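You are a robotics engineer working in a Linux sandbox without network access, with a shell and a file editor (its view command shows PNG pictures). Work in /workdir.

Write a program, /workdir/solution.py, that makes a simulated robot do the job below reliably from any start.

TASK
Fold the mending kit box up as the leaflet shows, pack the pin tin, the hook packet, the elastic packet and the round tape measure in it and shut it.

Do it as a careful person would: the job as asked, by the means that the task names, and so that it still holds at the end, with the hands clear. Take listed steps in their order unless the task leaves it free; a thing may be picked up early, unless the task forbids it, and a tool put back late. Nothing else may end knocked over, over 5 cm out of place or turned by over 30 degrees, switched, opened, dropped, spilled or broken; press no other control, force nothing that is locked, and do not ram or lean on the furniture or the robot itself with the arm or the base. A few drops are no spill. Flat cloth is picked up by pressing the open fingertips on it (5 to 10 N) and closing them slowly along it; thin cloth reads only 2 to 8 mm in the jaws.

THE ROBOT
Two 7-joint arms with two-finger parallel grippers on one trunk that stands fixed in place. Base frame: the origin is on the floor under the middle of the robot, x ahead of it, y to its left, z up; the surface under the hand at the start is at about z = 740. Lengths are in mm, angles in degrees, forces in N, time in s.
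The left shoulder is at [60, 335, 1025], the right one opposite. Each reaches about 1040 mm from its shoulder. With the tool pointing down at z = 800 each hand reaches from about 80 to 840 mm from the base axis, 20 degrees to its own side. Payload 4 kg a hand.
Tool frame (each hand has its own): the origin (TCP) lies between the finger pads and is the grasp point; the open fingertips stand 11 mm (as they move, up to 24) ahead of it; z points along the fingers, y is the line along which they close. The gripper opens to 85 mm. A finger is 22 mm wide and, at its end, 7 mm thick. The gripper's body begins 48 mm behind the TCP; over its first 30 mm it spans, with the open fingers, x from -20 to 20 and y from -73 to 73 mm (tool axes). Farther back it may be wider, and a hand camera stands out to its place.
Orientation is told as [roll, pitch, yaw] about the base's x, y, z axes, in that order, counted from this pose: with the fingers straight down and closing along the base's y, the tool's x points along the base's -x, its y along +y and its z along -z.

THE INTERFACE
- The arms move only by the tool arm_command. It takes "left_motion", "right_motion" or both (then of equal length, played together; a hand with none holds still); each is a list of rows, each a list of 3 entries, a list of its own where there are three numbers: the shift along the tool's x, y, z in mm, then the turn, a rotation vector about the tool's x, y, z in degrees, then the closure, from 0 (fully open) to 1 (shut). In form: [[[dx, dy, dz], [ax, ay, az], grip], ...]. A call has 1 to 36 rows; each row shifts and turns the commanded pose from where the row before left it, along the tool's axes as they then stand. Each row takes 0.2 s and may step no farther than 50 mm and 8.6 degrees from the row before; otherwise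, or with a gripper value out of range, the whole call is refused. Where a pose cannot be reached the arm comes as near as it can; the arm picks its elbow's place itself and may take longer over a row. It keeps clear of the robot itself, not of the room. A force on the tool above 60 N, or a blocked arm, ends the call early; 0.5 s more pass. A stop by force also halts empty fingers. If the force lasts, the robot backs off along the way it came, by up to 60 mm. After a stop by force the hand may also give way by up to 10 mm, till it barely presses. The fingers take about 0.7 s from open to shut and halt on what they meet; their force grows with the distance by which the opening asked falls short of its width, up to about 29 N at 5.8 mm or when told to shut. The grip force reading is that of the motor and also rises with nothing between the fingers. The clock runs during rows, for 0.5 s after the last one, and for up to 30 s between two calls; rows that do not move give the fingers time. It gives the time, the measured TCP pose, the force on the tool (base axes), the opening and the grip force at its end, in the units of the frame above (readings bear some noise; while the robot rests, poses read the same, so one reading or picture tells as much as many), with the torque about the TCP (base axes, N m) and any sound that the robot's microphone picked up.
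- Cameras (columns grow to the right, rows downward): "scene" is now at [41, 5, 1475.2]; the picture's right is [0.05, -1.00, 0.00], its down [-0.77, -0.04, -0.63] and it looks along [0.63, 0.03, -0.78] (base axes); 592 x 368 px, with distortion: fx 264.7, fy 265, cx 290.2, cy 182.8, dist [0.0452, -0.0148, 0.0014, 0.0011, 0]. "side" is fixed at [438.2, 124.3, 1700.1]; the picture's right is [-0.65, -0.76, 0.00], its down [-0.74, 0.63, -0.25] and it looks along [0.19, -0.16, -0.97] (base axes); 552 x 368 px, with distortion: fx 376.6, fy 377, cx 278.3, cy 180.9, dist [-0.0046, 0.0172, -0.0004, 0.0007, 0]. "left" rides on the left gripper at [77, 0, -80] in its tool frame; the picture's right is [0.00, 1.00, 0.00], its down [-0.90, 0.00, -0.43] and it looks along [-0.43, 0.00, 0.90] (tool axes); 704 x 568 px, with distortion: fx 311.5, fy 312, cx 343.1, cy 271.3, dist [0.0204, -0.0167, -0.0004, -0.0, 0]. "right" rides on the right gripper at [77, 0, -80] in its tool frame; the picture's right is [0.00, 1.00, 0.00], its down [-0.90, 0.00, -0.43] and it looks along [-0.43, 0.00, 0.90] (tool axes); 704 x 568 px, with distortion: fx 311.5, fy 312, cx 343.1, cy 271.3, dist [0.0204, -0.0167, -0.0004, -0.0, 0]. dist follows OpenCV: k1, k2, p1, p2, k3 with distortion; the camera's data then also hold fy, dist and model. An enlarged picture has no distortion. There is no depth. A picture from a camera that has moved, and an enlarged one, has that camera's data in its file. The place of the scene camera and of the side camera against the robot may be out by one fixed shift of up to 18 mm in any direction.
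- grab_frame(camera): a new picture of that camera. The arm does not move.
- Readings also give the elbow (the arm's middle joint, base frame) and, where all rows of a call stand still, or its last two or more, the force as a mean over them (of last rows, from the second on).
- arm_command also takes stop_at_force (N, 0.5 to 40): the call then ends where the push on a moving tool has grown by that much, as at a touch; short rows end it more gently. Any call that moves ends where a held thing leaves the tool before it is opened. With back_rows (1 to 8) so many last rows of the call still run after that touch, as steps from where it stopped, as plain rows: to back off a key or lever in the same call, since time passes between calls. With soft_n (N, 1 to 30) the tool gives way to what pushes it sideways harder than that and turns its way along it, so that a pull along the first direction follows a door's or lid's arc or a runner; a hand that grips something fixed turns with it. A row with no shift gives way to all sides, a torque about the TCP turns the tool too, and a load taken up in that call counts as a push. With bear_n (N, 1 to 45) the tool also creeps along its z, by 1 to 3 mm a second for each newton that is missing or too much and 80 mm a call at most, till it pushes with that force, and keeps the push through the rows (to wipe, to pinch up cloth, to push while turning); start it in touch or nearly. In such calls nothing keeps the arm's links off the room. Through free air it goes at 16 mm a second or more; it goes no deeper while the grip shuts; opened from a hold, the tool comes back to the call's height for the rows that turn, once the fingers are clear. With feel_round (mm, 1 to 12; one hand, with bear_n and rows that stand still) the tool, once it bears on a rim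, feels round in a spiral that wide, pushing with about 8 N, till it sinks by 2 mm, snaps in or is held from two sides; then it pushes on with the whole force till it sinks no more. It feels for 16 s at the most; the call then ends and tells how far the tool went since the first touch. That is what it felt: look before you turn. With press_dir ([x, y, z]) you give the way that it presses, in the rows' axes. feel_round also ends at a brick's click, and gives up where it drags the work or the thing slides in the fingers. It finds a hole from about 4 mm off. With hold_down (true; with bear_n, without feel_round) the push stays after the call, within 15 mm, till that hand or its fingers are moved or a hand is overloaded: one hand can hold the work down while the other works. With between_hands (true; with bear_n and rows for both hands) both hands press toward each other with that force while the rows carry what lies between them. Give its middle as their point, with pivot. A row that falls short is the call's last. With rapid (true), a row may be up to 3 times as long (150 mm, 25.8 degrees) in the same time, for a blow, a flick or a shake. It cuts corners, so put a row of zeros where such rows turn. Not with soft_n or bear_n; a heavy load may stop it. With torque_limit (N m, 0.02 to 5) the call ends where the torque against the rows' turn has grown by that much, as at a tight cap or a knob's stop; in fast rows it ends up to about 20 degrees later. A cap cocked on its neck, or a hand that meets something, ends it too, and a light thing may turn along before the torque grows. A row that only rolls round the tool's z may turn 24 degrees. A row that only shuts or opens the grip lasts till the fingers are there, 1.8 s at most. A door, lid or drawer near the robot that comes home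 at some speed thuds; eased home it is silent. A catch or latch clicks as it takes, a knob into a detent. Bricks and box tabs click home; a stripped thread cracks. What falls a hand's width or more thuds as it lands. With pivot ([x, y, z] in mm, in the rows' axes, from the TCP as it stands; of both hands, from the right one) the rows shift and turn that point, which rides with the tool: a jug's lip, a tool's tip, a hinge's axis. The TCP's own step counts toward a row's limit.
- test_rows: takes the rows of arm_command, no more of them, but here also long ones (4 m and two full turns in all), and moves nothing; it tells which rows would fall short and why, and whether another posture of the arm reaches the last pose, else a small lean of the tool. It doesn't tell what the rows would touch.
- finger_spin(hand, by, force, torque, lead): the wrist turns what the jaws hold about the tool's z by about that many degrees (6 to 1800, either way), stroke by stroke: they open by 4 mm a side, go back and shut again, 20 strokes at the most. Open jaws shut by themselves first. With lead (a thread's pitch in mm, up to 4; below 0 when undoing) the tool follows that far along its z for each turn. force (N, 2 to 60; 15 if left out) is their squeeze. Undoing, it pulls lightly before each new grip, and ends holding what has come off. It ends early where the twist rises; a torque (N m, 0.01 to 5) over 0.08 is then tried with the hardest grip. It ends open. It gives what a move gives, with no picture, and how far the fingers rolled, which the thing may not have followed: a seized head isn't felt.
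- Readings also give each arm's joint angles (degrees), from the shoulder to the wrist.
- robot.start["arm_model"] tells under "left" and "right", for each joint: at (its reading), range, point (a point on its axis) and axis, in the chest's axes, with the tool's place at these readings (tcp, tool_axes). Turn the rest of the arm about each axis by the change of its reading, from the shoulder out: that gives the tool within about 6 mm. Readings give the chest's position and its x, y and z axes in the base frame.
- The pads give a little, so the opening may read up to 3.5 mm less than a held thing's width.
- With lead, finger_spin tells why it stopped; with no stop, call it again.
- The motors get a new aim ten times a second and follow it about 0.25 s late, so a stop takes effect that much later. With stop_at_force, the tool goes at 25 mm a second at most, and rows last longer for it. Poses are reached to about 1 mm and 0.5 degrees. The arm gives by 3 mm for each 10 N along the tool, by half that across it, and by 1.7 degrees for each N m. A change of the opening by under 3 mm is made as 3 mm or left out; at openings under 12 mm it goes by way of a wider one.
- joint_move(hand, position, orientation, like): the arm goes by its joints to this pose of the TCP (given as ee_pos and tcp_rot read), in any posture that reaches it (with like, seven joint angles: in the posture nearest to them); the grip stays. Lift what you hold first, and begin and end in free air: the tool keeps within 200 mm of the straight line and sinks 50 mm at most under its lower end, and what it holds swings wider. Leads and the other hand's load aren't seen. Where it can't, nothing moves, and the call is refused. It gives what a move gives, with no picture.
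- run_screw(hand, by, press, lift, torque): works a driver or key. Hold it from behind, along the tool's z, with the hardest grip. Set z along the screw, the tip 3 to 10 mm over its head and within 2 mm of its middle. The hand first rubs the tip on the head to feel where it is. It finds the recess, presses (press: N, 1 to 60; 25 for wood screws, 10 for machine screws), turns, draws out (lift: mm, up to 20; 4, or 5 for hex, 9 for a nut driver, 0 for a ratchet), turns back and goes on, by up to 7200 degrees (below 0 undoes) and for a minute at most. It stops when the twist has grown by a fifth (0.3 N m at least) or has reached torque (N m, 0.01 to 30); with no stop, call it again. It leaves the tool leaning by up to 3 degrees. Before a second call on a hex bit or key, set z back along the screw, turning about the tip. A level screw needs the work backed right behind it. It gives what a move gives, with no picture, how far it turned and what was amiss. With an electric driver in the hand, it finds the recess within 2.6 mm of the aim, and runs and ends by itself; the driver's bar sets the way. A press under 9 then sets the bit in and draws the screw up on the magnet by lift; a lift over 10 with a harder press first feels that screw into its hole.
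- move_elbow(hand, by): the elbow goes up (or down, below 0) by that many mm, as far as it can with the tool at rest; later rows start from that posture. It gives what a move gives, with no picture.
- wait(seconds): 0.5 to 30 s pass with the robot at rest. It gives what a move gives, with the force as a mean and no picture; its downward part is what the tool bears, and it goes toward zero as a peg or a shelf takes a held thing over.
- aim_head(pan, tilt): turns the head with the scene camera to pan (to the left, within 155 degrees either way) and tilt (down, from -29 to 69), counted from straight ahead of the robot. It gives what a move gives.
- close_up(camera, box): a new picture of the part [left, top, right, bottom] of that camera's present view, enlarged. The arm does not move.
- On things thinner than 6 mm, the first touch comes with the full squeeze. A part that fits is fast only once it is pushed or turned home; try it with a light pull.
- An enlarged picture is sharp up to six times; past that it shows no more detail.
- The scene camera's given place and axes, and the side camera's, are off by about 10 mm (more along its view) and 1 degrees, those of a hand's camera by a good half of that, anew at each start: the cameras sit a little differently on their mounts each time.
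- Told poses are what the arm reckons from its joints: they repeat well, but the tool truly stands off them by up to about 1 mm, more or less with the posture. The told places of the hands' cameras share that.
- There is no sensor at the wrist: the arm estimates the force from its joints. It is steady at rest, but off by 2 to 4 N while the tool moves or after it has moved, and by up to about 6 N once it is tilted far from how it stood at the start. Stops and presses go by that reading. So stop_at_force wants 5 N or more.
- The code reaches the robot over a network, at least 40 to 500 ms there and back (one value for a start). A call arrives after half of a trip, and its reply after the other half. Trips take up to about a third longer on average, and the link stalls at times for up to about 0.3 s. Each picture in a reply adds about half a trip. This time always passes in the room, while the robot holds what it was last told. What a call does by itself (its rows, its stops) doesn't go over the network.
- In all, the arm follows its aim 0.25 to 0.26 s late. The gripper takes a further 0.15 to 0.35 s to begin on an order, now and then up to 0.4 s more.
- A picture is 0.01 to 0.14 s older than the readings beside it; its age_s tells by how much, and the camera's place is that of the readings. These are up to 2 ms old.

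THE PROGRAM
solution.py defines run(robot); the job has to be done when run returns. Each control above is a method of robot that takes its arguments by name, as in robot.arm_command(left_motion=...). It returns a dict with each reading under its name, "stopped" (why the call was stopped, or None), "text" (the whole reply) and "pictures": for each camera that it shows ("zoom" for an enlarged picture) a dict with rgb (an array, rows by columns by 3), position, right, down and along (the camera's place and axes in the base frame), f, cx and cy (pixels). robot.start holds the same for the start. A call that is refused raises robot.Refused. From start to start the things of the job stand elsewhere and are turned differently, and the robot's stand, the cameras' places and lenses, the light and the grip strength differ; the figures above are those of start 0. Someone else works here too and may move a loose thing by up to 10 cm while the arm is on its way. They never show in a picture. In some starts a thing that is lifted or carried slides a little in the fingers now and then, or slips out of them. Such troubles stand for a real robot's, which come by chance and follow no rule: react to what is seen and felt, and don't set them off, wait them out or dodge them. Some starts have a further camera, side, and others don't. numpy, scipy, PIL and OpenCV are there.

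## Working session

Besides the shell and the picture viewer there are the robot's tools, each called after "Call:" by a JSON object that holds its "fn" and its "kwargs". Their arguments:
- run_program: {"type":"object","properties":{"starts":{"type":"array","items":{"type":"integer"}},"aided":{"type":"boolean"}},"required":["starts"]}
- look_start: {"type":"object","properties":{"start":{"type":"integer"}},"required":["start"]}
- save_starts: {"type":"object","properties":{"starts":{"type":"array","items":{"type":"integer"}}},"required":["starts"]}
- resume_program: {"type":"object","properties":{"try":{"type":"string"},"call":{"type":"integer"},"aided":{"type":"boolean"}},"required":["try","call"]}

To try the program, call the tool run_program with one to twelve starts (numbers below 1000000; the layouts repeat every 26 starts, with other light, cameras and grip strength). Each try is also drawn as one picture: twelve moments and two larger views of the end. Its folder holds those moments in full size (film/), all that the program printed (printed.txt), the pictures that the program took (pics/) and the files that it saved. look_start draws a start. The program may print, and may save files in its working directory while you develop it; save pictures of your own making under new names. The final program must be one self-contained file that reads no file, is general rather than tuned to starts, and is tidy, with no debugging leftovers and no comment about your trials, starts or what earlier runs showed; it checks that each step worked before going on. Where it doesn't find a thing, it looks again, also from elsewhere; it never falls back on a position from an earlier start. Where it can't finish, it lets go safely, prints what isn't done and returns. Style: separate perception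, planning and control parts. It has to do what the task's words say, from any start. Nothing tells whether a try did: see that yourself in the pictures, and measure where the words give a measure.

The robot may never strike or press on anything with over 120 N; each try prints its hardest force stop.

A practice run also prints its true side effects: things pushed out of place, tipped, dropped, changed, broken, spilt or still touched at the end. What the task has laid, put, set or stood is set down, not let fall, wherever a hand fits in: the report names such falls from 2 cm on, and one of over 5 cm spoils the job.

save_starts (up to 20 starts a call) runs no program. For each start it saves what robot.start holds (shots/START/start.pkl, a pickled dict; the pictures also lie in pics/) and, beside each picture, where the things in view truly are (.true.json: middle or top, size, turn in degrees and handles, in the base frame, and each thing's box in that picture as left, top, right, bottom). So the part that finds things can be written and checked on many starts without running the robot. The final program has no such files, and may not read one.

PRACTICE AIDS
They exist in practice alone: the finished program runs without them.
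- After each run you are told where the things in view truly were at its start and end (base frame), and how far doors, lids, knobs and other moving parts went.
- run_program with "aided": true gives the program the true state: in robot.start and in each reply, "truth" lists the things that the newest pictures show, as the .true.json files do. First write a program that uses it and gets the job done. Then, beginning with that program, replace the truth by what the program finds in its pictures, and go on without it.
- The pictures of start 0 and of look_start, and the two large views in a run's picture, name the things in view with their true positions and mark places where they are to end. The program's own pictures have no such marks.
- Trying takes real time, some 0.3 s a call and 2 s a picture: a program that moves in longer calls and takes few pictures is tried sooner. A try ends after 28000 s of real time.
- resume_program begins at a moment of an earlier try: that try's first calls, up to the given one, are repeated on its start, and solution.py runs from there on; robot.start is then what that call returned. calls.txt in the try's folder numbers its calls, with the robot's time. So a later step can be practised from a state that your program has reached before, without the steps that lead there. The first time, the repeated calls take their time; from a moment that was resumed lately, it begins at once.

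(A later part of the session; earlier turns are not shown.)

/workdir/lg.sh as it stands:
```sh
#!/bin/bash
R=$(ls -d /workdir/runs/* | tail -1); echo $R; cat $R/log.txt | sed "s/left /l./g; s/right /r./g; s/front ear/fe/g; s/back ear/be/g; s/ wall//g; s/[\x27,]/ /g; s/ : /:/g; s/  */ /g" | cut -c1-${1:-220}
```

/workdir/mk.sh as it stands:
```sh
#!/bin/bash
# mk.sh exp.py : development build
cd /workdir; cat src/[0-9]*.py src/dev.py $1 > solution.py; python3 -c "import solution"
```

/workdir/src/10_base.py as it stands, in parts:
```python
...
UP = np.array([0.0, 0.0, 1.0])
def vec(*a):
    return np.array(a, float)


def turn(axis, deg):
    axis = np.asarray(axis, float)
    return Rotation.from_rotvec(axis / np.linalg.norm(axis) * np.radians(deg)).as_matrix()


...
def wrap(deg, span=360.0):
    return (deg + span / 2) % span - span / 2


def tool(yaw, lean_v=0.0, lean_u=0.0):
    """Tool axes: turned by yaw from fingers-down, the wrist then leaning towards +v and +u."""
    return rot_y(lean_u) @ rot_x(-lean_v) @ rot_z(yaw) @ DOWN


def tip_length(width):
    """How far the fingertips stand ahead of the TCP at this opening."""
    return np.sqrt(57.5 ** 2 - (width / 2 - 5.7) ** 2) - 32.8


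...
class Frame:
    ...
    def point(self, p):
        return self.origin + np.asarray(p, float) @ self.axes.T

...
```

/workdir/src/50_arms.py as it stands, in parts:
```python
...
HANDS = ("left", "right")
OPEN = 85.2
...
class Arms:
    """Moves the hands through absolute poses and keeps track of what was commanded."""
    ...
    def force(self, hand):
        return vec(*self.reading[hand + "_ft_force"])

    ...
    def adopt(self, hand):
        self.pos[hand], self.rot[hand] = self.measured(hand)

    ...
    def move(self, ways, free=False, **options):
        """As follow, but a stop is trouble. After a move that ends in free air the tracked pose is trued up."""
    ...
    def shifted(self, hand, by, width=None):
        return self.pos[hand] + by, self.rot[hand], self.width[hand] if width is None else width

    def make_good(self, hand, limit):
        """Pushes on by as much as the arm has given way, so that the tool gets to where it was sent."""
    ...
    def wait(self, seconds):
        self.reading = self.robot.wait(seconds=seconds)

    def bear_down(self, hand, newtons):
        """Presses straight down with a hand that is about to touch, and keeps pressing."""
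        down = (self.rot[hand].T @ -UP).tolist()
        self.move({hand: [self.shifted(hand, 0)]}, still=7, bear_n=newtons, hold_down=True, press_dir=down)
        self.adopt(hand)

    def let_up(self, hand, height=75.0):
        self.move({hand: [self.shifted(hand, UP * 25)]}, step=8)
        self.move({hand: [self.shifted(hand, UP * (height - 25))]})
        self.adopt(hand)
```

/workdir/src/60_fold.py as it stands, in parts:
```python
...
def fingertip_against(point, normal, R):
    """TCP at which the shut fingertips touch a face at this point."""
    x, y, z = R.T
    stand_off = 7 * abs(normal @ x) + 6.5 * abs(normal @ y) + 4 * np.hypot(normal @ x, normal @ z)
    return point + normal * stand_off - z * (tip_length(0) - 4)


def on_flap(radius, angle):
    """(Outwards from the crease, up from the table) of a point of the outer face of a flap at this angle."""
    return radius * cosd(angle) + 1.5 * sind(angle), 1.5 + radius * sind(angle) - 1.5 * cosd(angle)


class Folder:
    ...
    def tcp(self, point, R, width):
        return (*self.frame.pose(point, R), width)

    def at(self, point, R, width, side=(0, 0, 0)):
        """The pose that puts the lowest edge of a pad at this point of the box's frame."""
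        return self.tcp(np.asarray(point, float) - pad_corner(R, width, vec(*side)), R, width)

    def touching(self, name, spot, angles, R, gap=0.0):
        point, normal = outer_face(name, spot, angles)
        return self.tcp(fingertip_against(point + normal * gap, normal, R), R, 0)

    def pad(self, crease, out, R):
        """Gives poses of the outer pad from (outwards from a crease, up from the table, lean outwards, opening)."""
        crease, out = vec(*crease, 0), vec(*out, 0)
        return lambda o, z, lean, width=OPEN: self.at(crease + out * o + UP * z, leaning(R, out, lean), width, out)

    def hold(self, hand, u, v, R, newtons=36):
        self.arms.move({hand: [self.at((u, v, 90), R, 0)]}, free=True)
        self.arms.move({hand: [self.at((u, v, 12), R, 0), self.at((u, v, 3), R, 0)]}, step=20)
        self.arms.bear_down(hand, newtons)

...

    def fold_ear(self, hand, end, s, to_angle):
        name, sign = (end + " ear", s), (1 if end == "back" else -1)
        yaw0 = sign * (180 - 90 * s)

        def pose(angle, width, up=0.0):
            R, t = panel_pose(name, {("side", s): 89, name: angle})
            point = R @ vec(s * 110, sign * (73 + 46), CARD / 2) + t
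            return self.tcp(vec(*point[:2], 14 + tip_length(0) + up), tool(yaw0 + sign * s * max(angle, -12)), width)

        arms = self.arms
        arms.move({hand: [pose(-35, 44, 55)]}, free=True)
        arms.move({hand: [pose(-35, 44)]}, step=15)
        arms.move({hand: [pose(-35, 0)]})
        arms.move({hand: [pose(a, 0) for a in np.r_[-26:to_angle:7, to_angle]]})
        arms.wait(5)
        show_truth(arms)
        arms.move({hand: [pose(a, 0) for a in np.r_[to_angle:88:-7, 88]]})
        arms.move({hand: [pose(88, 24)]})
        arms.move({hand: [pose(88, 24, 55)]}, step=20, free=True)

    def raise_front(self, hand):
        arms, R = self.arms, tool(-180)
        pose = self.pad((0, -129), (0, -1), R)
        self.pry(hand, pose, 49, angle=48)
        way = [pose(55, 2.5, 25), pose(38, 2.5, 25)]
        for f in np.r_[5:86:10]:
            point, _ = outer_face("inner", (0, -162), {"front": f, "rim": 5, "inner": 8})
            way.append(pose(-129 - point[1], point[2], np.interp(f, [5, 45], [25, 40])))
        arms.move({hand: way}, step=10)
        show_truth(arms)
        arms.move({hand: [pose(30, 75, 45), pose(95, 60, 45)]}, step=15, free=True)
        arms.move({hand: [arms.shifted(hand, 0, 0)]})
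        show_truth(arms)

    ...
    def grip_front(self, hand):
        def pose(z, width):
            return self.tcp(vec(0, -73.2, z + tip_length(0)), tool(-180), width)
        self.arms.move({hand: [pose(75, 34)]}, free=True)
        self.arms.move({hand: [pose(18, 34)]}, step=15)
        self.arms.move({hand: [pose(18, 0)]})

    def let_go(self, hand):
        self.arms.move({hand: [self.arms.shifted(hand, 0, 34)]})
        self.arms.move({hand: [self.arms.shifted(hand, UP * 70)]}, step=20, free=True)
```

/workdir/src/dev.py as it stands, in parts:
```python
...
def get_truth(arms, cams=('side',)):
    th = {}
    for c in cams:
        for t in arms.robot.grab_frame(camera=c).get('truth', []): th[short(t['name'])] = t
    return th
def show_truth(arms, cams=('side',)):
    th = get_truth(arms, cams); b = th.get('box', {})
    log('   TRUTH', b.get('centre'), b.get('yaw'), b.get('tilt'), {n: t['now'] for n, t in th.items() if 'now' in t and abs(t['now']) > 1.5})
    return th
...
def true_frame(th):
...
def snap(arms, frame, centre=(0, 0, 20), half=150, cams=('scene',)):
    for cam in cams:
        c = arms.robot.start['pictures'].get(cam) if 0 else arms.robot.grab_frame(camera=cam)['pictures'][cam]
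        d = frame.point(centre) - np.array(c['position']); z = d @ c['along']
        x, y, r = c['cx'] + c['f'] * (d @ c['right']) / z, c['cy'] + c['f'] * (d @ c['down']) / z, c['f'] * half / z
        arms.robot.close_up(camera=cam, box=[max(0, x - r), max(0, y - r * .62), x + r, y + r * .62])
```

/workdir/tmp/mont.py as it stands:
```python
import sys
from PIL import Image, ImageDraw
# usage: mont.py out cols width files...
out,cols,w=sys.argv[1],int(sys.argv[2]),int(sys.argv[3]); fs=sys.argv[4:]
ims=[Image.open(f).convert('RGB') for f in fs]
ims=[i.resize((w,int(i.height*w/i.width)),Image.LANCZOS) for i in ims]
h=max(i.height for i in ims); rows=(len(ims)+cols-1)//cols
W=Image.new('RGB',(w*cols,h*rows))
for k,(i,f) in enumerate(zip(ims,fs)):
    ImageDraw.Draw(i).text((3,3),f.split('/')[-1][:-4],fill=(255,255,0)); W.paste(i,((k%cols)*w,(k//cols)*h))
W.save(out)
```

```bash
cd /workdir && grep -n "25[0-9]\.[0-9] s" runs/022_start19/calls.txt
python3 - <<'EOF'
s=open('src/50_arms.py').read()
a=s.index('    def bear_down'); b=s.index('    def let_up')
s=s[:a]+'''    def bear_down(self, hand, newtons, shift=(0, 0, 0), rows=7):
        """Presses straight down with a hand that is about to touch, and keeps pressing."""
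        down = (self.rot[hand].T @ -UP).tolist()
        self.move({hand: [self.shifted(hand, np.asarray(shift))]}, still=rows, bear_n=newtons, hold_down=True, press_dir=down)
        self.adopt(hand)

    def brace(self, hand, newtons, pull):
        """Has a hand that bears down also push sideways with this force."""
        for _ in range(3):
            missing = (pull + self.force(hand)) * (1, 1, 0)
            if np.linalg.norm(missing) < 3:
                return
            self.bear_down(hand, newtons, missing / 3.0, rows=2)

'''+s[b:]
open('src/50_arms.py','w').write(s)
s=open('src/60_fold.py').read()
a=s.index('    def hold('); b=s.index('    def fold_ear')
s=s[:a]+'''    def hold(self, hand, u, v, R, z=3.0, newtons=40):
        self.arms.move({hand: [self.at((u, v, 90), R, 0)]}, free=True)
        self.arms.move({hand: [self.at((u, v, z + 9), R, 0), self.at((u, v, z), R, 0)]}, step=20)
        self.arms.bear_down(hand, newtons)
        self.holder = hand

    def pry(self, hand, pose, out, length, angle=40, bite=10.0):
        arms = self.arms
        out = self.frame.axes @ vec(*out, 0)
        arms.brace(self.holder, 40, out * 6)
        arms.move({hand: [pose(length + 8, 80, 3)]}, free=True)
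        for attempt in range(3):
            arms.move({hand: [pose(length + 8, 8, 3)]}, free=True)
            z = -2.0 - 1.5 * out[0]
            arms.move({hand: [pose(length + 5, z, 3), pose(length - bite, z, 3)]}, step=5)
            arms.move({hand: [pose(*(vec(*on_flap(length - bite, a)) + (0, z + 1)), 3) for a in np.arange(0, angle + 1, 4)]})
            held = arms.force(hand) @ out > 4.5
            show_truth(arms)
            arms.move({hand: [pose(*on_flap(length + 10, angle), 3), pose(length + 12, 12, 3)]}, step=8, free=True)
            if held:
                return

    def fold_flat_flap(self, hand, crease, out, length, R, to_angle):
        arms, pose = self.arms, self.pad(crease, out, R)
        self.pry(hand, pose, out, length)
        r = length - 9
        arc = [pose(*on_flap(r, a), np.interp(a, [10, 40, 110], [14, 22, 8]), np.interp(a, [40, 120], [OPEN, 30]))
               for a in np.r_[10:to_angle:10, to_angle]]
        arms.move({hand: [pose(length + 4, 1.5, 10), pose(r, 1.5, 14)] + arc}, step=8)
        arms.make_good(hand, 38)
        arms.wait(4)
        show_truth(arms)
        back = [pose(*on_flap(r, a), 8, 30) for a in np.r_[to_angle - 15:84:-15]]
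        arms.move({hand: back + [pose(12, length + 25, 8, 30)]}, step=15, free=True)

'''+s[b:]
s=s.replace("self.pry(hand, pose, 49, angle=48)","self.pry(hand, pose, (0, -1), 49, angle=48)")
open('src/60_fold.py','w').write(s)
EOF
cat > exp.py <<'EOF'
def run(robot):
    arms = Arms(robot); f = true_frame(get_truth(arms, ('side', 'scene'))); k = Folder(arms, f)
    L, F = f.lid_hand, f.front_hand
    k.hold(F, 0, 165, tool(-90, -40))
    for s in (-1, 1):
        k.frame = true_frame(show_truth(arms))
        k.fold_flat_flap(L, (82 * s, 213), (s, 0), 41, tool(90, 35), 152)
    k.frame = true_frame(show_truth(arms))
    arms.move({L: [k.at((60, 330, 130), tool(180), OPEN)]}, free=True)
    k.fold_flat_flap(L, (0, 268.6), (0, 1), 40, tool(180), 165)
    show_truth(arms)
    arms.let_up(F, 100)
    show_truth(arms)
    snap(arms, f, centre=(0, 100, 20), half=230)
    arms.move({F: [k.at((0, -70, 120), tool(-180), 34)]}, free=True)
    k.frame = true_frame(show_truth(arms))
    k.grip_front(F)
    p0, R0, w = arms.shifted(F, 0)
    pivot = k.frame.point((0, -78, 0)); axis = k.frame.axes[:, 0] * k.frame.side
    def tilted(a):
        Q = turn(axis, a); return pivot + Q @ (p0 - pivot) + UP * a * 0.1, Q @ R0, w
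    arms.move({F: [tilted(a) for a in (4, 8, 12, 15)]})
    show_truth(arms)
    snap(arms, f, centre=(0, 100, 20), half=230)
    R = tool(90, 60)
    arms.move({L: [k.at((0, 340, 120), R, 0)]}, free=True)
    arms.move({L: [k.at((0, 320, 12), R, 0), k.at((0, 250, 12), R, 0)]}, step=15, free=True)
    show_truth(arms)
    arms.move({F: [tilted(a) for a in (12, 8, 4, 0)]})
    show_truth(arms)
    def pose(b, l): return k.touching('lid', (0, 240), {'back': b, 'lid': l}, tool(90, np.interp(b + l, [30, 100], [60, 40])))
    arms.move({L: [pose(b, b * .4) for b in np.r_[10:61:5]]}, step=15)
    show_truth(arms)
    arms.move({L: [pose(b, b * .4) for b in np.r_[65:91:5]]}, step=15)
    arms.wait(5)
    show_truth(arms)
    snap(arms, f, centre=(0, 50, 60), half=230)
    arms.move({L: [pose(b, b * .4) for b in np.r_[85:34:-10]]}, step=20)
    show_truth(arms)
    snap(arms, f, centre=(0, 50, 60), half=230)
EOF
./mk.sh exp.py
```

```text
167:167 251.8 s arm_command
168:168 253.6 s arm_command
169:169 255.3 s arm_command
170:170 257.5 s arm_command
171:171 259.2 s arm_command
```

Call:
{"fn": "resume_program", "kwargs": {"try": "022_start19", "call": 167, "aided": true}}

```text
start 19: the program ran to its end; ended at 377 s after 82 calls; force stops 0; side effects: kit box front is still touched; kit box inner is still touched; picture: runs/023_start19/film.png
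truly, at the start (base frame, mm): mending kit box middle [567.0, 6.0, 741.0], turned -4.0 degrees; pin tin middle [607.0, -267.0, 749.0], turned -136.0 degrees; mending kit box inside top [567.0, 8.0, 743.0], turned -4.0 degrees; hook packet middle [570.0, -367.0, 749.0], turned -100.0 degrees; elastic packet middle [680.0, 417.0, 749.0], turned -139.0 degrees; round tape measure middle [546.0, 451.0, 749.0], turned 98.0 degrees; mending kit box left lid wing middle [480.0, 213.0, 741.0], turned to 0.0 degrees (shut 90.0, open 0.0); mending kit box lid middle [580.0, 203.0, 741.0], turned to 0.0 degrees (shut 90.0, open 0.0); mending kit box lid flap middle [586.0, 295.0, 741.0], turned to 0.0 degrees (shut 90.0, open 0.0); mending kit box inner wall middle [557.0, -150.0, 741.0], turned to 0.0 degrees (shut 90.0, open 0.0); mending kit box left back ear middle [463.0, 114.0, 741.0], turned to 0.0 degrees (shut 90.0, open 0.0); mending kit box wall top middle [559.0, -122.0, 741.0], turned to -0.0 degrees (shut 90.0, open 0.0); mending kit box back wall middle [574.0, 107.0, 741.0], turned to -0.0 degrees (shut 90.0, open 0.0); mending kit box front wall middle [560.0, -95.0, 741.0], turned to -0.0 degrees (shut 90.0, open 0.0); mending kit box left front ear middle [450.0, -89.0, 741.0], turned to -0.0 degrees (shut 90.0, open 0.0); mending kit box right lid wing middle [681.0, 200.0, 741.0], turned to 0.0 degrees (shut 90.0, open 0.0)
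truly, at the end (base frame, mm): mending kit box middle [571.0, 3.0, 742.0], turned -6.0 degrees; pin tin middle [607.0, -267.0, 749.0], turned -136.0 degrees; mending kit box inside top [571.0, 4.0, 743.0], turned -6.0 degrees; hook packet middle [570.0, -367.0, 749.0], turned -100.0 degrees; elastic packet middle [680.0, 417.0, 749.0], turned -139.0 degrees; round tape measure middle [546.0, 451.0, 749.0], turned 98.0 degrees; mending kit box wall top middle [563.0, -70.0, 790.0], turned to 92.3 degrees (shut 90.0, open 0.0); mending kit box front wall middle [563.0, -74.0, 766.0], turned to 89.5 degrees (shut 90.0, open 0.0); mending kit box inner wall middle [564.0, -67.0, 766.0], turned to 88.3 degrees (shut 90.0, open 0.0); mending kit box left front ear middle [506.0, -65.0, 766.0], turned to 89.6 degrees (shut 90.0, open 0.0); mending kit box right front ear middle [620.0, -76.0, 766.0], turned to 89.6 degrees (shut 90.0, open 0.0); mending kit box lid flap middle [588.0, 176.0, 913.0], turned to 72.9 degrees (shut 90.0, open 0.0); mending kit box lid middle [585.0, 151.0, 837.0], turned to 13.6 degrees (shut 90.0, open 0.0); mending kit box left side middle [484.0, 11.0, 766.0], turned to 89.7 degrees (shut 90.0, open 0.0); mending kit box right side middle [657.0, -6.0, 766.0], turned to 90.0 degrees (shut 90.0, open 0.0); mending kit box left lid wing middle [502.0, 145.0, 849.0], turned to 88.4 degrees (shut 90.0, open 0.0)
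truly, parts that move: mending kit box left lid wing turns from 90 (shut) to 0 (open) degrees: 0 at the start, 0 to 152.2 on the way, 88.4 at the end; mending kit box lid turns from 90 (shut) to 0 (open) degrees: 0 at the start, -4.3 to 30.2 on the way, 13.6 at the end; mending kit box lid flap turns from 90 (shut) to 0 (open) degrees: 0 at the start, 0 to 163.6 on the way, 72.9 at the end; mending kit box inner wall turns from 90 (shut) to 0 (open) degrees: 0 at the start, 0 to 102.4 on the way, 88.3 at the end; mending kit box left back ear turns from 90 (shut) to 0 (open) degrees: 0 at the start, -43.1 to 141.4 on the way, 82.5 at the end; mending kit box wall top turns from 90 (shut) to 0 (open) degrees: -0 at the start, -0 to 93.3 on the way, 92.3 at the end; mending kit box back wall turns from 90 (shut) to 0 (open) degrees: -0 at the start, -1.1 to 0.2 on the way, -0 at the end; mending kit box front wall turns from 90 (shut) to 0 (open) degrees: -0 at the start, -0 to 90.6 on the way, 89.5 at the end
```

```bash
cd /workdir && ./lg.sh 180; python3 tmp/mont.py tmp/a.png 2 700 $(ls -d runs/* | tail -1)/pics/*zoom.png
```

```text
/workdir/runs/023_start19
t254 r [588 160 855] e[-0.8 -0.0 -0.1] F[2 0 0] w0 
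t256 r [587 161 768] e[-1.0 0.3 0.5] F[1 2 2] w0 
t258 r [589 162 767] e[0.7 1.3 -0.6] F[-12 -11 40] w0 
 TRUTH [574.0 5.0 742.0] -6.0 0 { l.be:82.6 r.be:87.7 l.side:91.4 r.side:90.0 inner:87.4}
t259 r [589 161 767] e[5.4 3.2 0.0] F[-3 -3 39] w0 
t260 r [588 161 768] e[3.0 0.6 0.1] F[0 -1 39] w0 
t261 r [588 161 768] e[1.8 0.0 0.0] F[2 0 40] w0 
t262 l [506 224 836] e[-0.7 -0.1 -0.7] F[0 -1 0] w85 
t263 l [506 224 765] e[-1.0 -0.3 0.0] F[2 0 -1] w85 
t265 l [515 223 756] e[-9.5 0.8 0.0] F[-13 3 4] w86 
t268 l [522 222 777] e[-9.6 0.6 -0.6] F[-13 2 1] w86 
 TRUTH [574.0 5.0 742.0] -6.0 0 { l.lid wing:31.3 l.be:82.6 r.be:87.7 l.side:91.4 r.side:90.0 inner:87.4}
t270 l [501 224 769] e[-1.5 -0.5 -0.2] F[3 -1 1] w85 
t274 l [552 225 786] e[-1.3 -1.1 1.4] F[-2 -3 3] w30 
t275 l [554 226 785] e[-0.7 -1.3 1.4] F[-2 -4 3] w30 
 TRUTH [574.0 5.0 742.0] -6.0 0 { l.lid wing:152.2 l.be:82.6 r.be:87.7 l.side:91.4 r.side:90.0 inner:87.4}
t283 l [516 231 833] e[1.8 0.8 0.2] F[0 -2 -2] w30 
 TRUTH [574.0 5.0 742.0] -6.0 0 { l.lid wing:88.4 l.be:82.6 r.be:87.7 l.side:91.4 r.side:90.0 inner:87.4}
t284 r [588 161 768] e[-2.6 0.2 0.0] F[0 -1 40] w0 
t285 r [589 161 768] e[-1.9 0.5 0.0] F[-2 -1 41] w0 
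t286 r [589 161 768] e[-1.1 0.6 0.0] F[-3 -2 40] w0 
t288 l [683 206 837] e[-1.3 -0.1 -0.1] F[0 -2 -2] w85 
t290 l [683 205 765] e[-1.7 -0.5 -0.2] F[0 -1 -2] w85 
t291 l [675 207 758] e[8.5 -0.7 4.1] F[16 -3 -2] w86 
t294 l [668 208 779] e[7.7 -0.4 4.0] F[13 -2 0] w86 
 TRUTH [574.0 5.0 742.0] -6.0 0 { r.lid wing:34.4 l.lid wing:88.4 l.be:82.6 r.be:87.7 l.side:91.4 r.side:90.0 inner:87.4}
t296 l [688 205 769] e[-0.1 -0.6 0.3] F[0 -1 0] w85 
t301 l [640 217 788] e[1.0 -1.0 3.2] F[2 0 4] w30 
t302 l [639 217 785] e[0.6 -2.1 3.6] F[0 -1 5] w30 
 TRUTH [574.0 5.0 742.0] -6.0 0 { r.lid wing:152.4 l.lid wing:88.4 l.be:82.6 r.be:87.7 l.side:91.4 r.side:90.0 inner:87.4}
t308 l [678 213 834] e[-0.4 -0.6 0.9] F[0 -1 -2] w30 
 TRUTH [574.0 5.0 742.0] -6.0 0 { r.lid wing:88.1 l.lid wing:88.4 l.be:82.6 r.be:87.7 l.side:91.4 r.side:90.0 inner:87.4}
t313 l [668 327 881] e[0.5 -0.5 -0.5] F[0 0 1] w85 
t314 r [589 161 768] e[1.1 -1.4 0.0] F[-4 -3 40] w0 
t315 r [589 161 768] e[1.0 -0.9 0.0] F[-3 -4 40] w0 
t316 r [589 161 768] e[0.9 -0.7 0.0] F[-2 -5 40] w0 
t318 l [602 278 833] e[0.4 -0.9 -0.9] F[1 0 -1] w85 
t318 l [603 277 761] e[0.6 -1.2 -0.5] F[-1 1 1] w85 
t320 l [603 270 753] e[2.4 9.3 1.2] F[1 14 4] w86 
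t323 l [602 264 772] e[2.2 9.8 0.4] F[2 13 3] w86 
 TRUTH [574.0 5.0 742.0] -6.0 0 { lid flap:29.8 l.lid wing:88.4 r.lid wing:88.1 l.be:82.6 r.be:87.7 l.side:91.4 r.side:90.0 inner:87.4 wall top:91.8}
t325 l [602 281 765] e[-0.4 -1.3 -0.9] F[0 -1 2] w85 
t330 l [598 231 779] e[1.2 -0.7 2.2] F[0 2 5] w30 
t331 l [598 231 777] e[2.2 -1.5 2.5] F[2 0 6] w30 
 TRUTH [574.0 5.0 742.0] -6.0 0 { lid flap:163.6 r.lid wing:88.1 l.lid wing:88.4 l.be:82.6 r.be:87.7 l.side:91.4 r.side:90.0 inner:87.4 wall top:91.8}
t337 l [602 274 831] e[0.8 0.5 0.1] F[0 -1 0] w30 
 TRUTH [574.0 5.0 742.0] -6.0 0 { lid flap:95.4 l.lid wing:88.4 r.lid wing:88.1 l.be:82.6 r.be:87.7 l.side:91.4 r.side:90.0 inner:87.4 wall top:91.8}
t339 r [585 159 768] e[-4.1 -2.1 -24.6] F[5 3 10] w0 
t340 r [582 160 835] e[-6.8 -0.9 -32.3] F[2 0 -1] w0 
 TRUTH [570.0 2.0 742.0] -6.0 0 { lid flap:95.4 l.lid wing:88.4 l.be:82.6 r.lid wing:88.1 r.be:87.7 l.side:91.4 r.side:90.0 wall top:91.8 inner:87.4}
t344 r [568 -64 883] e[0.8 0.1 -0.5] F[0 2 1] w35 
 TRUTH [570.0 2.0 742.0] -6.0 0 { lid flap:95.4 wall top:91.8 inner:87.4 front:89.4 r.lid wing:88.1 r.fe:89.6 l.fe:89.6 l.lid wing:88.4 r.side:90.0}
t346 r [564 -70 838] e[0.9 0.0 -0.9] F[0 1 1] w35 
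t347 r [563 -71 782] e[0.6 -0.7 -0.8] F[0 0 0] w35 
t348 r [563 -70 782] e[0.6 0.4 -0.9] F[0 1 0] w10 
t350 r [563 -81 783] e[1.1 0.3 -0.9] F[0 0 -1] w10 
 TRUTH [570.0 0.0 763.0] -6.0 15 { wall top:92.0 front:89.5 inner:88.6 lid flap:86.9 l.fe:89.6 r.fe:89.6 lid:-4.3 r.lid wing:88.1 l.side:91.4 r.side:90.0}
t355 l [605 356 882] e[1.2 0.2 0.7] F[1 -2 -2] w0 
t358 l [596 266 774] e[0.6 -0.4 1.1] F[2 -1 -2] w0 
 TRUTH [570.0 -1.0 762.0] -5.0 15 { wall top:92.0 front:89.5 inner:88.6 l.fe:89.6 r.fe:89.6 lid flap:72.1 lid:-2.5 l.side:91.4 r.side:90.0 r.lid wing:88.1}
t360 r [564 -71 782] e[1.5 -0.2 -0.5] F[0 1 1] w10 
 TRUTH [571.0 3.0 743.0] -6.0 1 { wall top:92.1 front:90.3 inner:88.6 lid flap:72.2 l.fe:89.8 r.fe:89.8 lid:6.6 l.lid wing:88.4 r.lid wing:88.1 l.side:91.4}
t365 l [583 141 912] e[0.3 0.9 1.2] F[1 1 -3] w0 
 TRUTH [571.0 3.0 743.0] -6.0 1 { wall top:92.3 front:90.4 inner:88.4 lid flap:72.8 r.fe:89.9 l.fe:89.9 lid:11.0 l.lid wing:88.4 r.lid wing:88.1 r.side:90.0}
t368 l [575 36 906] e[3.0 5.7 3.4] F[0 10 3] w0 
 TRUTH [572.0 -2.0 742.0] -6.0 1 { wall top:92.2 front:89.5 inner:88.4 lid:30.2 lid flap:68.3 l.fe:89.6 r.fe:89.6 l.lid wing:88.4 r.lid wing:88.1 l.side:89.7}
t376 l [591 220 861] e[0.4 0.6 1.2] F[1 -3 -2] w0 
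 TRUTH [571.0 3.0 742.0] -6.0 0 { wall top:92.3 front:89.5 inner:88.3 l.fe:89.6 r.fe:89.6 lid flap:72.9 lid:13.6 l.side:89.7 r.side:90.0 l.lid wing:88.4}
```

View /workdir/tmp/a.png

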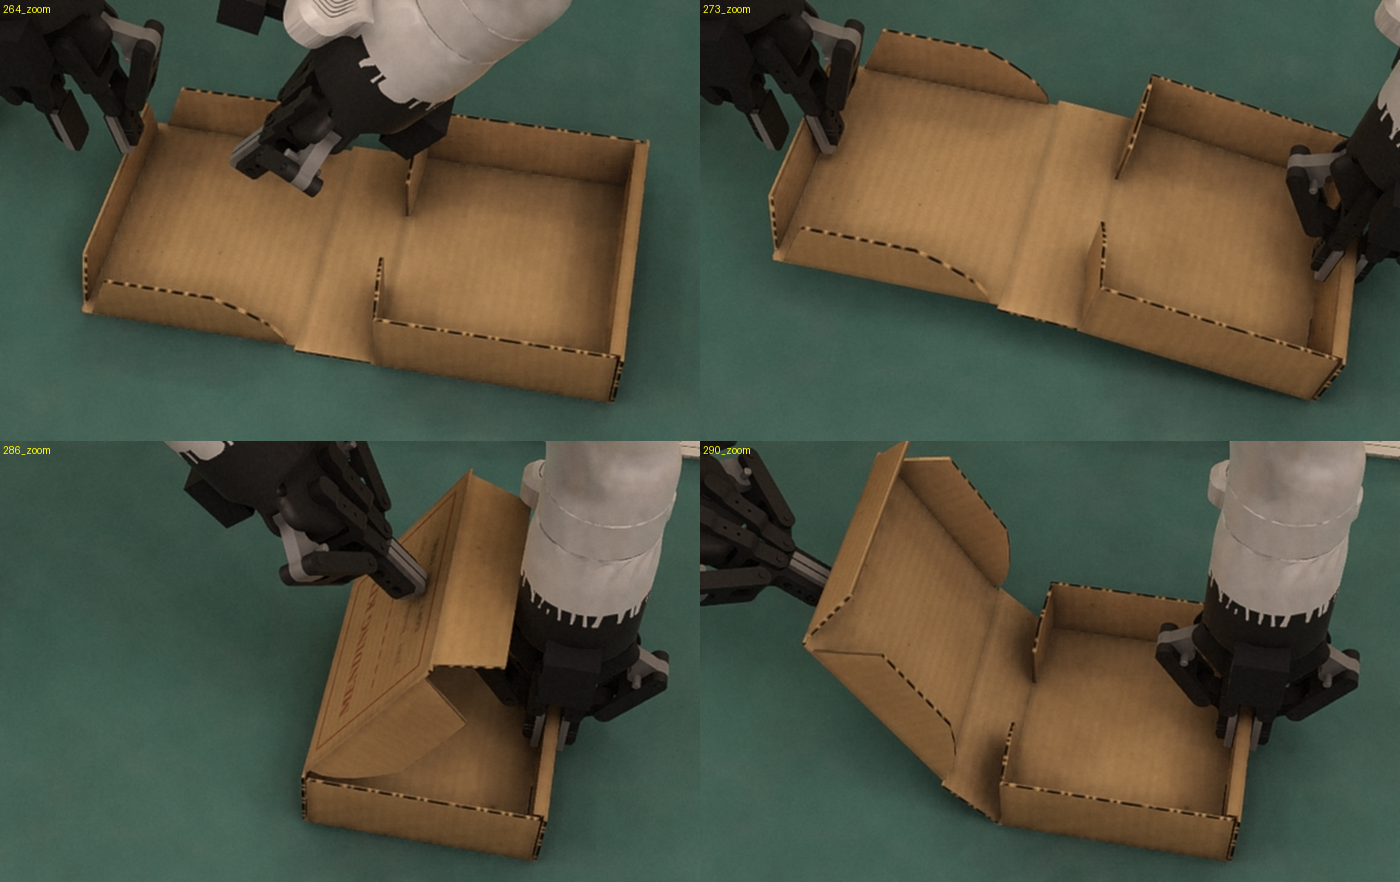

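```bash
cd /workdir && tail -28 runs/023_start19/calls.txt | tr '\n' ';'
```

```text
222 339.9 s grab_frame;223 340.0 s grab_frame;224 340.1 s close_up;225 344.4 s arm_command;226 344.5 s grab_frame;227 345.5 s arm_command;228 346.8 s arm_command;229 348.2 s arm_command;230 349.5 s arm_command;231 349.6 s grab_frame;232 349.7 s grab_frame;233 349.8 s close_up;234 355.1 s arm_command;235 358.2 s arm_command;236 358.3 s grab_frame;237 359.7 s arm_command;238 359.8 s grab_frame;239 364.6 s arm_command;240 364.6 s grab_frame;241 367.6 s arm_command;242 373.2 s wait;243 373.2 s grab_frame;244 373.3 s grab_frame;245 373.4 s close_up;246 376.2 s arm_command;247 376.3 s grab_frame;248 376.4 s grab_frame;249 376.5 s close_up;
```

```bash
cd /workdir
cat > exp.py <<'EOF'
SLOTS = {'pin tin': (-34, 35, 90, 48), 'hook packet': (-37, -30, 180, 38), 'elastic packet': (37, -30, 180, 36), 'round tape measure': (34, 35, 90, 50)}
def run(robot):
    arms = Arms(robot); th0 = get_truth(arms, ('side', 'scene')); f = true_frame(th0); k = Folder(arms, f)
    L, F = f.lid_hand, f.front_hand
    k.hold(F, 0, 165, tool(-90, -40))
    for s in (-1, 1):
        k.frame = true_frame(show_truth(arms))
        k.fold_flat_flap(L, (82 * s, 213), (s, 0), 41, tool(90, 35), 155)
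    k.frame = true_frame(show_truth(arms))
    arms.move({L: [k.at((60, 330, 130), tool(180), OPEN)]}, free=True)
    k.fold_flat_flap(L, (0, 268.6), (0, 1), 40, tool(180), 177)
    arms.move({L: [k.at((0, 340, 130), tool(90, 60), 0)]}, free=True)
    arms.brace(F, 40, vec(0, 0, 0))
    arms.let_up(F, 100)
    arms.move({F: [k.at((0, -70, 120), tool(-180), 34)]}, free=True)
    k.frame = true_frame(show_truth(arms))
    k.grip_front(F)
    p0, R0, w = arms.shifted(F, 0)
    pivot = k.frame.point((0, -78, 0)); axis = k.frame.axes[:, 0] * k.frame.side
    def tilted(a):
        Q = turn(axis, a); return pivot + Q @ (p0 - pivot) + UP * a * 0.1, Q @ R0, w
    arms.move({F: [tilted(a) for a in (4, 8, 12, 15)]})
    R = tool(90, 60)
    arms.move({L: [k.at((0, 320, 12), R, 0), k.at((0, 250, 12), R, 0)]}, step=20, free=True)
    arms.move({F: [tilted(a) for a in (12, 8, 4, 0)]})
    def pose(b, l, r=240): return k.touching('lid', (0, r), {'back': b, 'lid': l}, tool(90, np.interp(b + l, [30, 100, 180], [60, 40, 30])))
    arms.move({L: [pose(b, b * .15) for b in np.r_[10:91:5]]}, step=15)
    arms.wait(3)
    show_truth(arms, ('scene',))
    arms.move({L: [pose(b, b * .15) for b in np.r_[85:34:-10]]}, step=20)
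    show_truth(arms, ('scene',))
    k.let_go(F)
    park = {'left': (vec(500, 380, 1020), tool(90), OPEN), 'right': (vec(500, -330, 1020), tool(-90), OPEN)}
    arms.move({h: [arms.shifted(h, UP * 120), park[h]] for h in HANDS}, free=True)
    th = get_truth(arms, ('scene', 'side', 'left', 'right')); k.frame = f = true_frame(th)
    for name, (u, v, yaw, width) in SLOTS.items():
        t = th[name]; c = vec(*t['centre']); h = 'left' if c[1] > 0 else 'right'; sg = 1 if h == 'left' else -1
        y0 = sg * 90 if 'packet' not in name else sg * 120 + wrap(t['yaw'] - sg * 120, 180)
        z = 744 + tip_length(width); wide = min(OPEN, width + 26)
        arms.move({h: [(vec(c[0], c[1], 900), tool(y0), wide)]}, free=True)
        arms.move({h: [(vec(c[0], c[1], z), tool(y0), wide)]}, step=25)
        arms.move({h: [arms.shifted(h, 0, width - 4)]}, still=3)
        R = tool(f.yaw + sg * yaw); p = f.point((u, v, z - 740 + 3))
        arms.move({h: [arms.shifted(h, UP * 130)]})
        if h == L: arms.move({h: [(vec(c[0], c[1], 1010), R, width - 4), (vec(p[0], p[1], 1010), R, width - 4)]})
        arms.move({h: [(p + UP * 130, R, width - 4)]}, free=True)
        arms.move({h: [(p + UP * 15, R, width - 4)]}, step=25)
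        arms.move({h: [(p - UP * 0.5, R, width - 4)]}, step=6)
        arms.move({h: [arms.shifted(h, 0, width + 8)]}, still=2)
        arms.move({h: [arms.shifted(h, UP * 240), park[h]]}, free=True)
    k.frame = true_frame(show_truth(arms, ('scene', 'side')))
    snap(arms, f, centre=(0, 50, 60), half=230)
    RF = tool(-90, -40)
    def stop(gap, up=0): return k.tcp(fingertip_against(vec(0, -78 - gap, 42 + up), vec(0, -1, 0), RF), RF, 0)
    arms.move({F: [stop(25, 80), stop(25), stop(0.5)]}, step=25, free=True)
    p, R, _ = pose(40, 5)
    arms.move({L: [(p + f.axes[:, 1] * 60 + UP * 120, R, 0), (p + f.axes[:, 1] * 60, R, 0), (p, R, 0)]}, free=True)
    arms.move({L: [pose(b, b * .15) for b in np.r_[45:91:5]] + [pose(90, l) for l in np.r_[20:61:5]]}, step=15)
    show_truth(arms, ('scene', 'side'))
    snap(arms, f, centre=(0, 0, 50), half=150)
    for l in (72, 80, 90, 93, 96):
        arms.move({L: [pose(90, l)]}, step=4)
        show_truth(arms, ('scene', 'side'))
    arms.wait(6)
    snap(arms, f, centre=(0, 0, 50), half=150)
    arms.move({L: [arms.shifted(L, UP * 90)]}, step=5)
    show_truth(arms, ('scene', 'side'))
    arms.wait(10)
    show_truth(arms, ('scene', 'side'))
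    snap(arms, f, centre=(0, 0, 50), half=150)
EOF
./mk.sh exp.py
```

```text
(no output)
```

Call:
{"fn": "resume_program", "kwargs": {"try": "022_start19", "call": 167, "aided": true}}

```text
start 19: the program crashed; ended at 439 s after 103 calls; force stops 0; side effects: none; picture: runs/024_start19/film.png
truly, at the start (base frame, mm): mending kit box middle [567.0, 6.0, 741.0], turned -4.0 degrees; pin tin middle [607.0, -267.0, 749.0], turned -136.0 degrees; mending kit box inside top [567.0, 8.0, 743.0], turned -4.0 degrees; hook packet middle [570.0, -367.0, 749.0], turned -100.0 degrees; elastic packet middle [680.0, 417.0, 749.0], turned -139.0 degrees; round tape measure middle [546.0, 451.0, 749.0], turned 98.0 degrees; mending kit box left lid wing middle [480.0, 213.0, 741.0], turned to 0.0 degrees (shut 90.0, open 0.0); mending kit box lid middle [580.0, 203.0, 741.0], turned to 0.0 degrees (shut 90.0, open 0.0); mending kit box lid flap middle [586.0, 295.0, 741.0], turned to 0.0 degrees (shut 90.0, open 0.0); mending kit box inner wall middle [557.0, -150.0, 741.0], turned to 0.0 degrees (shut 90.0, open 0.0); mending kit box left back ear middle [463.0, 114.0, 741.0], turned to 0.0 degrees (shut 90.0, open 0.0); mending kit box wall top middle [559.0, -122.0, 741.0], turned to -0.0 degrees (shut 90.0, open 0.0); mending kit box back wall middle [574.0, 107.0, 741.0], turned to -0.0 degrees (shut 90.0, open 0.0); mending kit box front wall middle [560.0, -95.0, 741.0], turned to -0.0 degrees (shut 90.0, open 0.0); mending kit box left front ear middle [450.0, -89.0, 741.0], turned to -0.0 degrees (shut 90.0, open 0.0); mending kit box right lid wing middle [681.0, 200.0, 741.0], turned to 0.0 degrees (shut 90.0, open 0.0)
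truly, at the end (base frame, mm): mending kit box middle [569.0, 0.0, 741.0], turned -5.0 degrees; pin tin middle [539.0, 39.0, 752.0], turned -142.0 degrees; mending kit box inside top [569.0, 2.0, 743.0], turned -5.0 degrees; hook packet middle [530.0, -26.0, 752.0], turned 175.0 degrees; elastic packet middle [606.0, -31.0, 752.0], turned -6.0 degrees; round tape measure middle [546.0, 451.0, 749.0], turned 98.0 degrees; mending kit box wall top middle [562.0, -73.0, 790.0], turned to 91.0 degrees (shut 90.0, open 0.0); mending kit box inner wall middle [562.0, -70.0, 766.0], turned to 88.2 degrees (shut 90.0, open 0.0); mending kit box right side middle [655.0, -8.0, 766.0], turned to 90.0 degrees (shut 90.0, open 0.0); mending kit box front wall middle [562.0, -77.0, 766.0], turned to 89.4 degrees (shut 90.0, open 0.0); mending kit box right back ear middle [635.0, 68.0, 766.0], turned to 87.8 degrees (shut 90.0, open 0.0); mending kit box left side middle [483.0, 8.0, 766.0], turned to 89.7 degrees (shut 90.0, open 0.0); mending kit box back wall middle [578.0, 95.0, 758.0], turned to 40.6 degrees (shut 90.0, open 0.0); mending kit box left back ear middle [517.0, 80.0, 766.0], turned to 85.9 degrees (shut 90.0, open 0.0); mending kit box right lid wing middle [666.0, 150.0, 836.0], turned to 89.2 degrees (shut 90.0, open 0.0); mending kit box lid middle [585.0, 167.0, 820.0], turned to 0.2 degrees (shut 90.0, open 0.0)
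truly, parts that move: mending kit box left lid wing turns from 90 (shut) to 0 (open) degrees: 0 at the start, 0 to 155.7 on the way, 90.3 at the end; mending kit box lid turns from 90 (shut) to 0 (open) degrees: 0 at the start, -0.4 to 11.6 on the way, 0.2 at the end; mending kit box lid flap turns from 90 (shut) to 0 (open) degrees: 0 at the start, 0 to 172 on the way, 101.9 at the end; mending kit box inner wall turns from 90 (shut) to 0 (open) degrees: 0 at the start, 0 to 88.6 on the way, 88.2 at the end; mending kit box left back ear turns from 90 (shut) to 0 (open) degrees: 0 at the start, 0 to 85.9 on the way, 85.9 at the end; mending kit box wall top turns from 90 (shut) to 0 (open) degrees: -0 at the start, -0 to 92.3 on the way, 91 at the end; mending kit box back wall turns from 90 (shut) to 0 (open) degrees: -0 at the start, -1.4 to 40.9 on the way, 40.6 at the end; mending kit box front wall turns from 90 (shut) to 0 (open) degrees: -0 at the start, -0 to 90.4 on the way, 89.4 at the end
Traceback (most recent call last):
  File "solution.py", line 520, in run
    arms.move({h: [(p + UP * 15, R, width - 4)]}, step=25)
    ~~~~~~~~~^^^^^^^^^^^^^^^^^^^^^^^^^^^^^^^^^^^^^^^^^^^^^
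  File "solution.py", line 237, in move
    raise Trouble(why)
<run_path>.Trouble: stopped in row 3 (left hand): the held thing left the tool; the commanded pose is now the measured one
```

```bash
cd /workdir && ./lg.sh 200 | awk 'NR>48'; python3 tmp/mont.py tmp/a.png 2 700 $(ls -d runs/* | tail -1)/pics/*zoom.png
```

```text
t339 l [601 274 832] e[-0.2 1.1 0.8] F[0 -1 0] w30 
t343 l [610 359 891] e[0.2 0.7 0.4] F[0 -2 -3] w0 
t344 r [590 162 767] e[0.7 1.6 0.0] F[-2 -3 40] w0 
t345 r [590 162 767] e[0.5 0.9 0.0] F[1 -1 40] w0 
t347 r [586 159 768] e[-3.3 -2.3 -24.3] F[5 4 11] w0 
t348 r [582 159 833] e[-7.5 -2.2 -34.7] F[1 0 0] w0 
t352 r [569 -64 884] e[1.8 0.2 0.6] F[0 0 -1] w35 
 TRUTH [570.0 2.0 742.0] -6.0 0 { wall top:91.8 inner:87.4 front:89.4 r.fe:89.6 r.side:90.0 lid flap:102.0 l.side:91.4 r.be:87.7 l.be:82.6}
t354 r [562 -72 838] e[-0.6 -0.4 -1.8] F[1 1 1] w35 
t356 r [563 -71 784] e[-0.0 0.1 1.6] F[0 0 1] w35 
t357 r [563 -71 784] e[0.1 0.2 1.8] F[0 0 1] w10 
t359 r [561 -82 785] e[-0.4 0.0 1.5] F[1 2 -1] w10 
t362 l [595 266 773] e[-0.5 0.3 0.3] F[1 -2 -2] w0 
t364 r [563 -71 784] e[0.2 0.1 1.8] F[0 1 1] w10 
t371 l [577 75 921] e[-0.0 1.5 1.0] F[1 1 -2] w0 
 TRUTH [570.0 2.0 743.0] -5.0 1 { wall top:92.3 front:90.3 inner:88.3 lid flap:101.9 lid:11.6 r.fe:89.8 r.lid wing:89.2 l.lid wing:90.3 l.side:89.7 r.side:90.0}
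t377 l [592 231 846] e[0.0 1.2 0.5] F[1 -2 -1] w0 
 TRUTH [569.0 2.0 742.0] -5.0 0 { wall top:92.2 front:89.5 inner:88.3 lid flap:101.9 r.fe:89.6 r.lid wing:89.2 l.lid wing:90.3 l.side:89.7 r.side:90.0}
t378 r [563 -71 784] e[0.1 0.1 1.8] F[2 2 -1] w34 
t380 r [562 -71 854] e[-0.2 -0.1 1.6] F[0 1 -1] w34 
t384 l [500 381 1020] e[0.4 1.0 0.1] F[2 0 0] w85 r [500 -329 1021] e[0.2 0.8 1.0] F[0 1 -1] w85 
t386 r [607 -266 901] e[0.3 0.7 1.0] F[-1 1 -1] w74 
t388 r [607 -268 767] e[0.2 -0.7 1.2] F[0 1 0] w74 
t391 r [607 -267 767] e[0.3 -0.2 1.6] F[0 1 1] w47 
t392 r [607 -266 897] e[0.0 0.5 1.0] F[1 2 0] w47 
t395 r [540 40 898] e[0.9 0.2 -0.8] F[0 0 -1] w47 
t396 r [539 40 783] e[-0.3 0.3 -0.9] F[0 0 1] w47 
t397 r [540 40 770] e[0.7 0.3 2.1] F[0 2 4] w47 
t399 r [540 40 770] e[0.7 0.2 2.0] F[-1 1 0] w56 
t403 r [500 -330 1021] e[0.4 0.5 1.1] F[0 1 -1] w85 
t404 r [570 -367 901] e[0.4 0.3 0.7] F[0 1 1] w64 
t406 r [569 -367 768] e[-0.7 -0.4 1.0] F[0 -1 0] w64 
t408 r [570 -367 768] e[0.1 -0.3 1.2] F[-1 -1 0] w38 
t410 r [570 -367 899] e[-0.2 -0.1 2.1] F[0 1 -3] w38 
t412 r [530 -24 900] e[0.6 0.6 -0.6] F[0 -1 0] w38 
t414 r [531 -25 784] e[1.1 0.2 -0.6] F[1 0 -1] w38 
t415 r [530 -24 772] e[0.9 0.7 2.9] F[-1 1 6] w38 
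t417 r [530 -24 772] e[0.9 0.8 2.9] F[1 1 1] w46 
t422 r [500 -330 1021] e[0.1 0.4 0.9] F[1 2 -1] w85 
t424 l [680 418 901] e[-0.2 0.8 0.9] F[-1 0 0] w62 
t426 l [680 418 768] e[0.0 1.1 0.4] F[1 0 2] w62 
t428 l [680 418 768] e[-0.2 0.9 0.8] F[2 1 1] w36 
t430 l [680 418 898] e[-0.4 1.1 0.4] F[0 0 1] w36 
t437 l [603 -32 1012] e[0.1 0.2 1.6] F[1 1 0] w36 
t438 l [604 -32 903] e[0.4 -0.0 2.2] F[0 2 2] w36 
t439 l [603 -32 842] e[0.2 0.3 57.0] F[1 0 0] w32 stopped in row 3 (l.hand): the held thing l.the tool; the commanded pose is now the measured one [ heard: thud ]Traceback (most recent call last):
  File "/workdir/tmp/mont.py", line 5, in <module>
    ims=[Image.open(f).convert('RGB') for f in fs]
         ~~~~~~~~~~^^^
    fp = builtins.open(filename, "rb")
FileNotFoundError: [Errno 2] No such file or directory: 'runs/024_start19/pics/*zoom.png'
```

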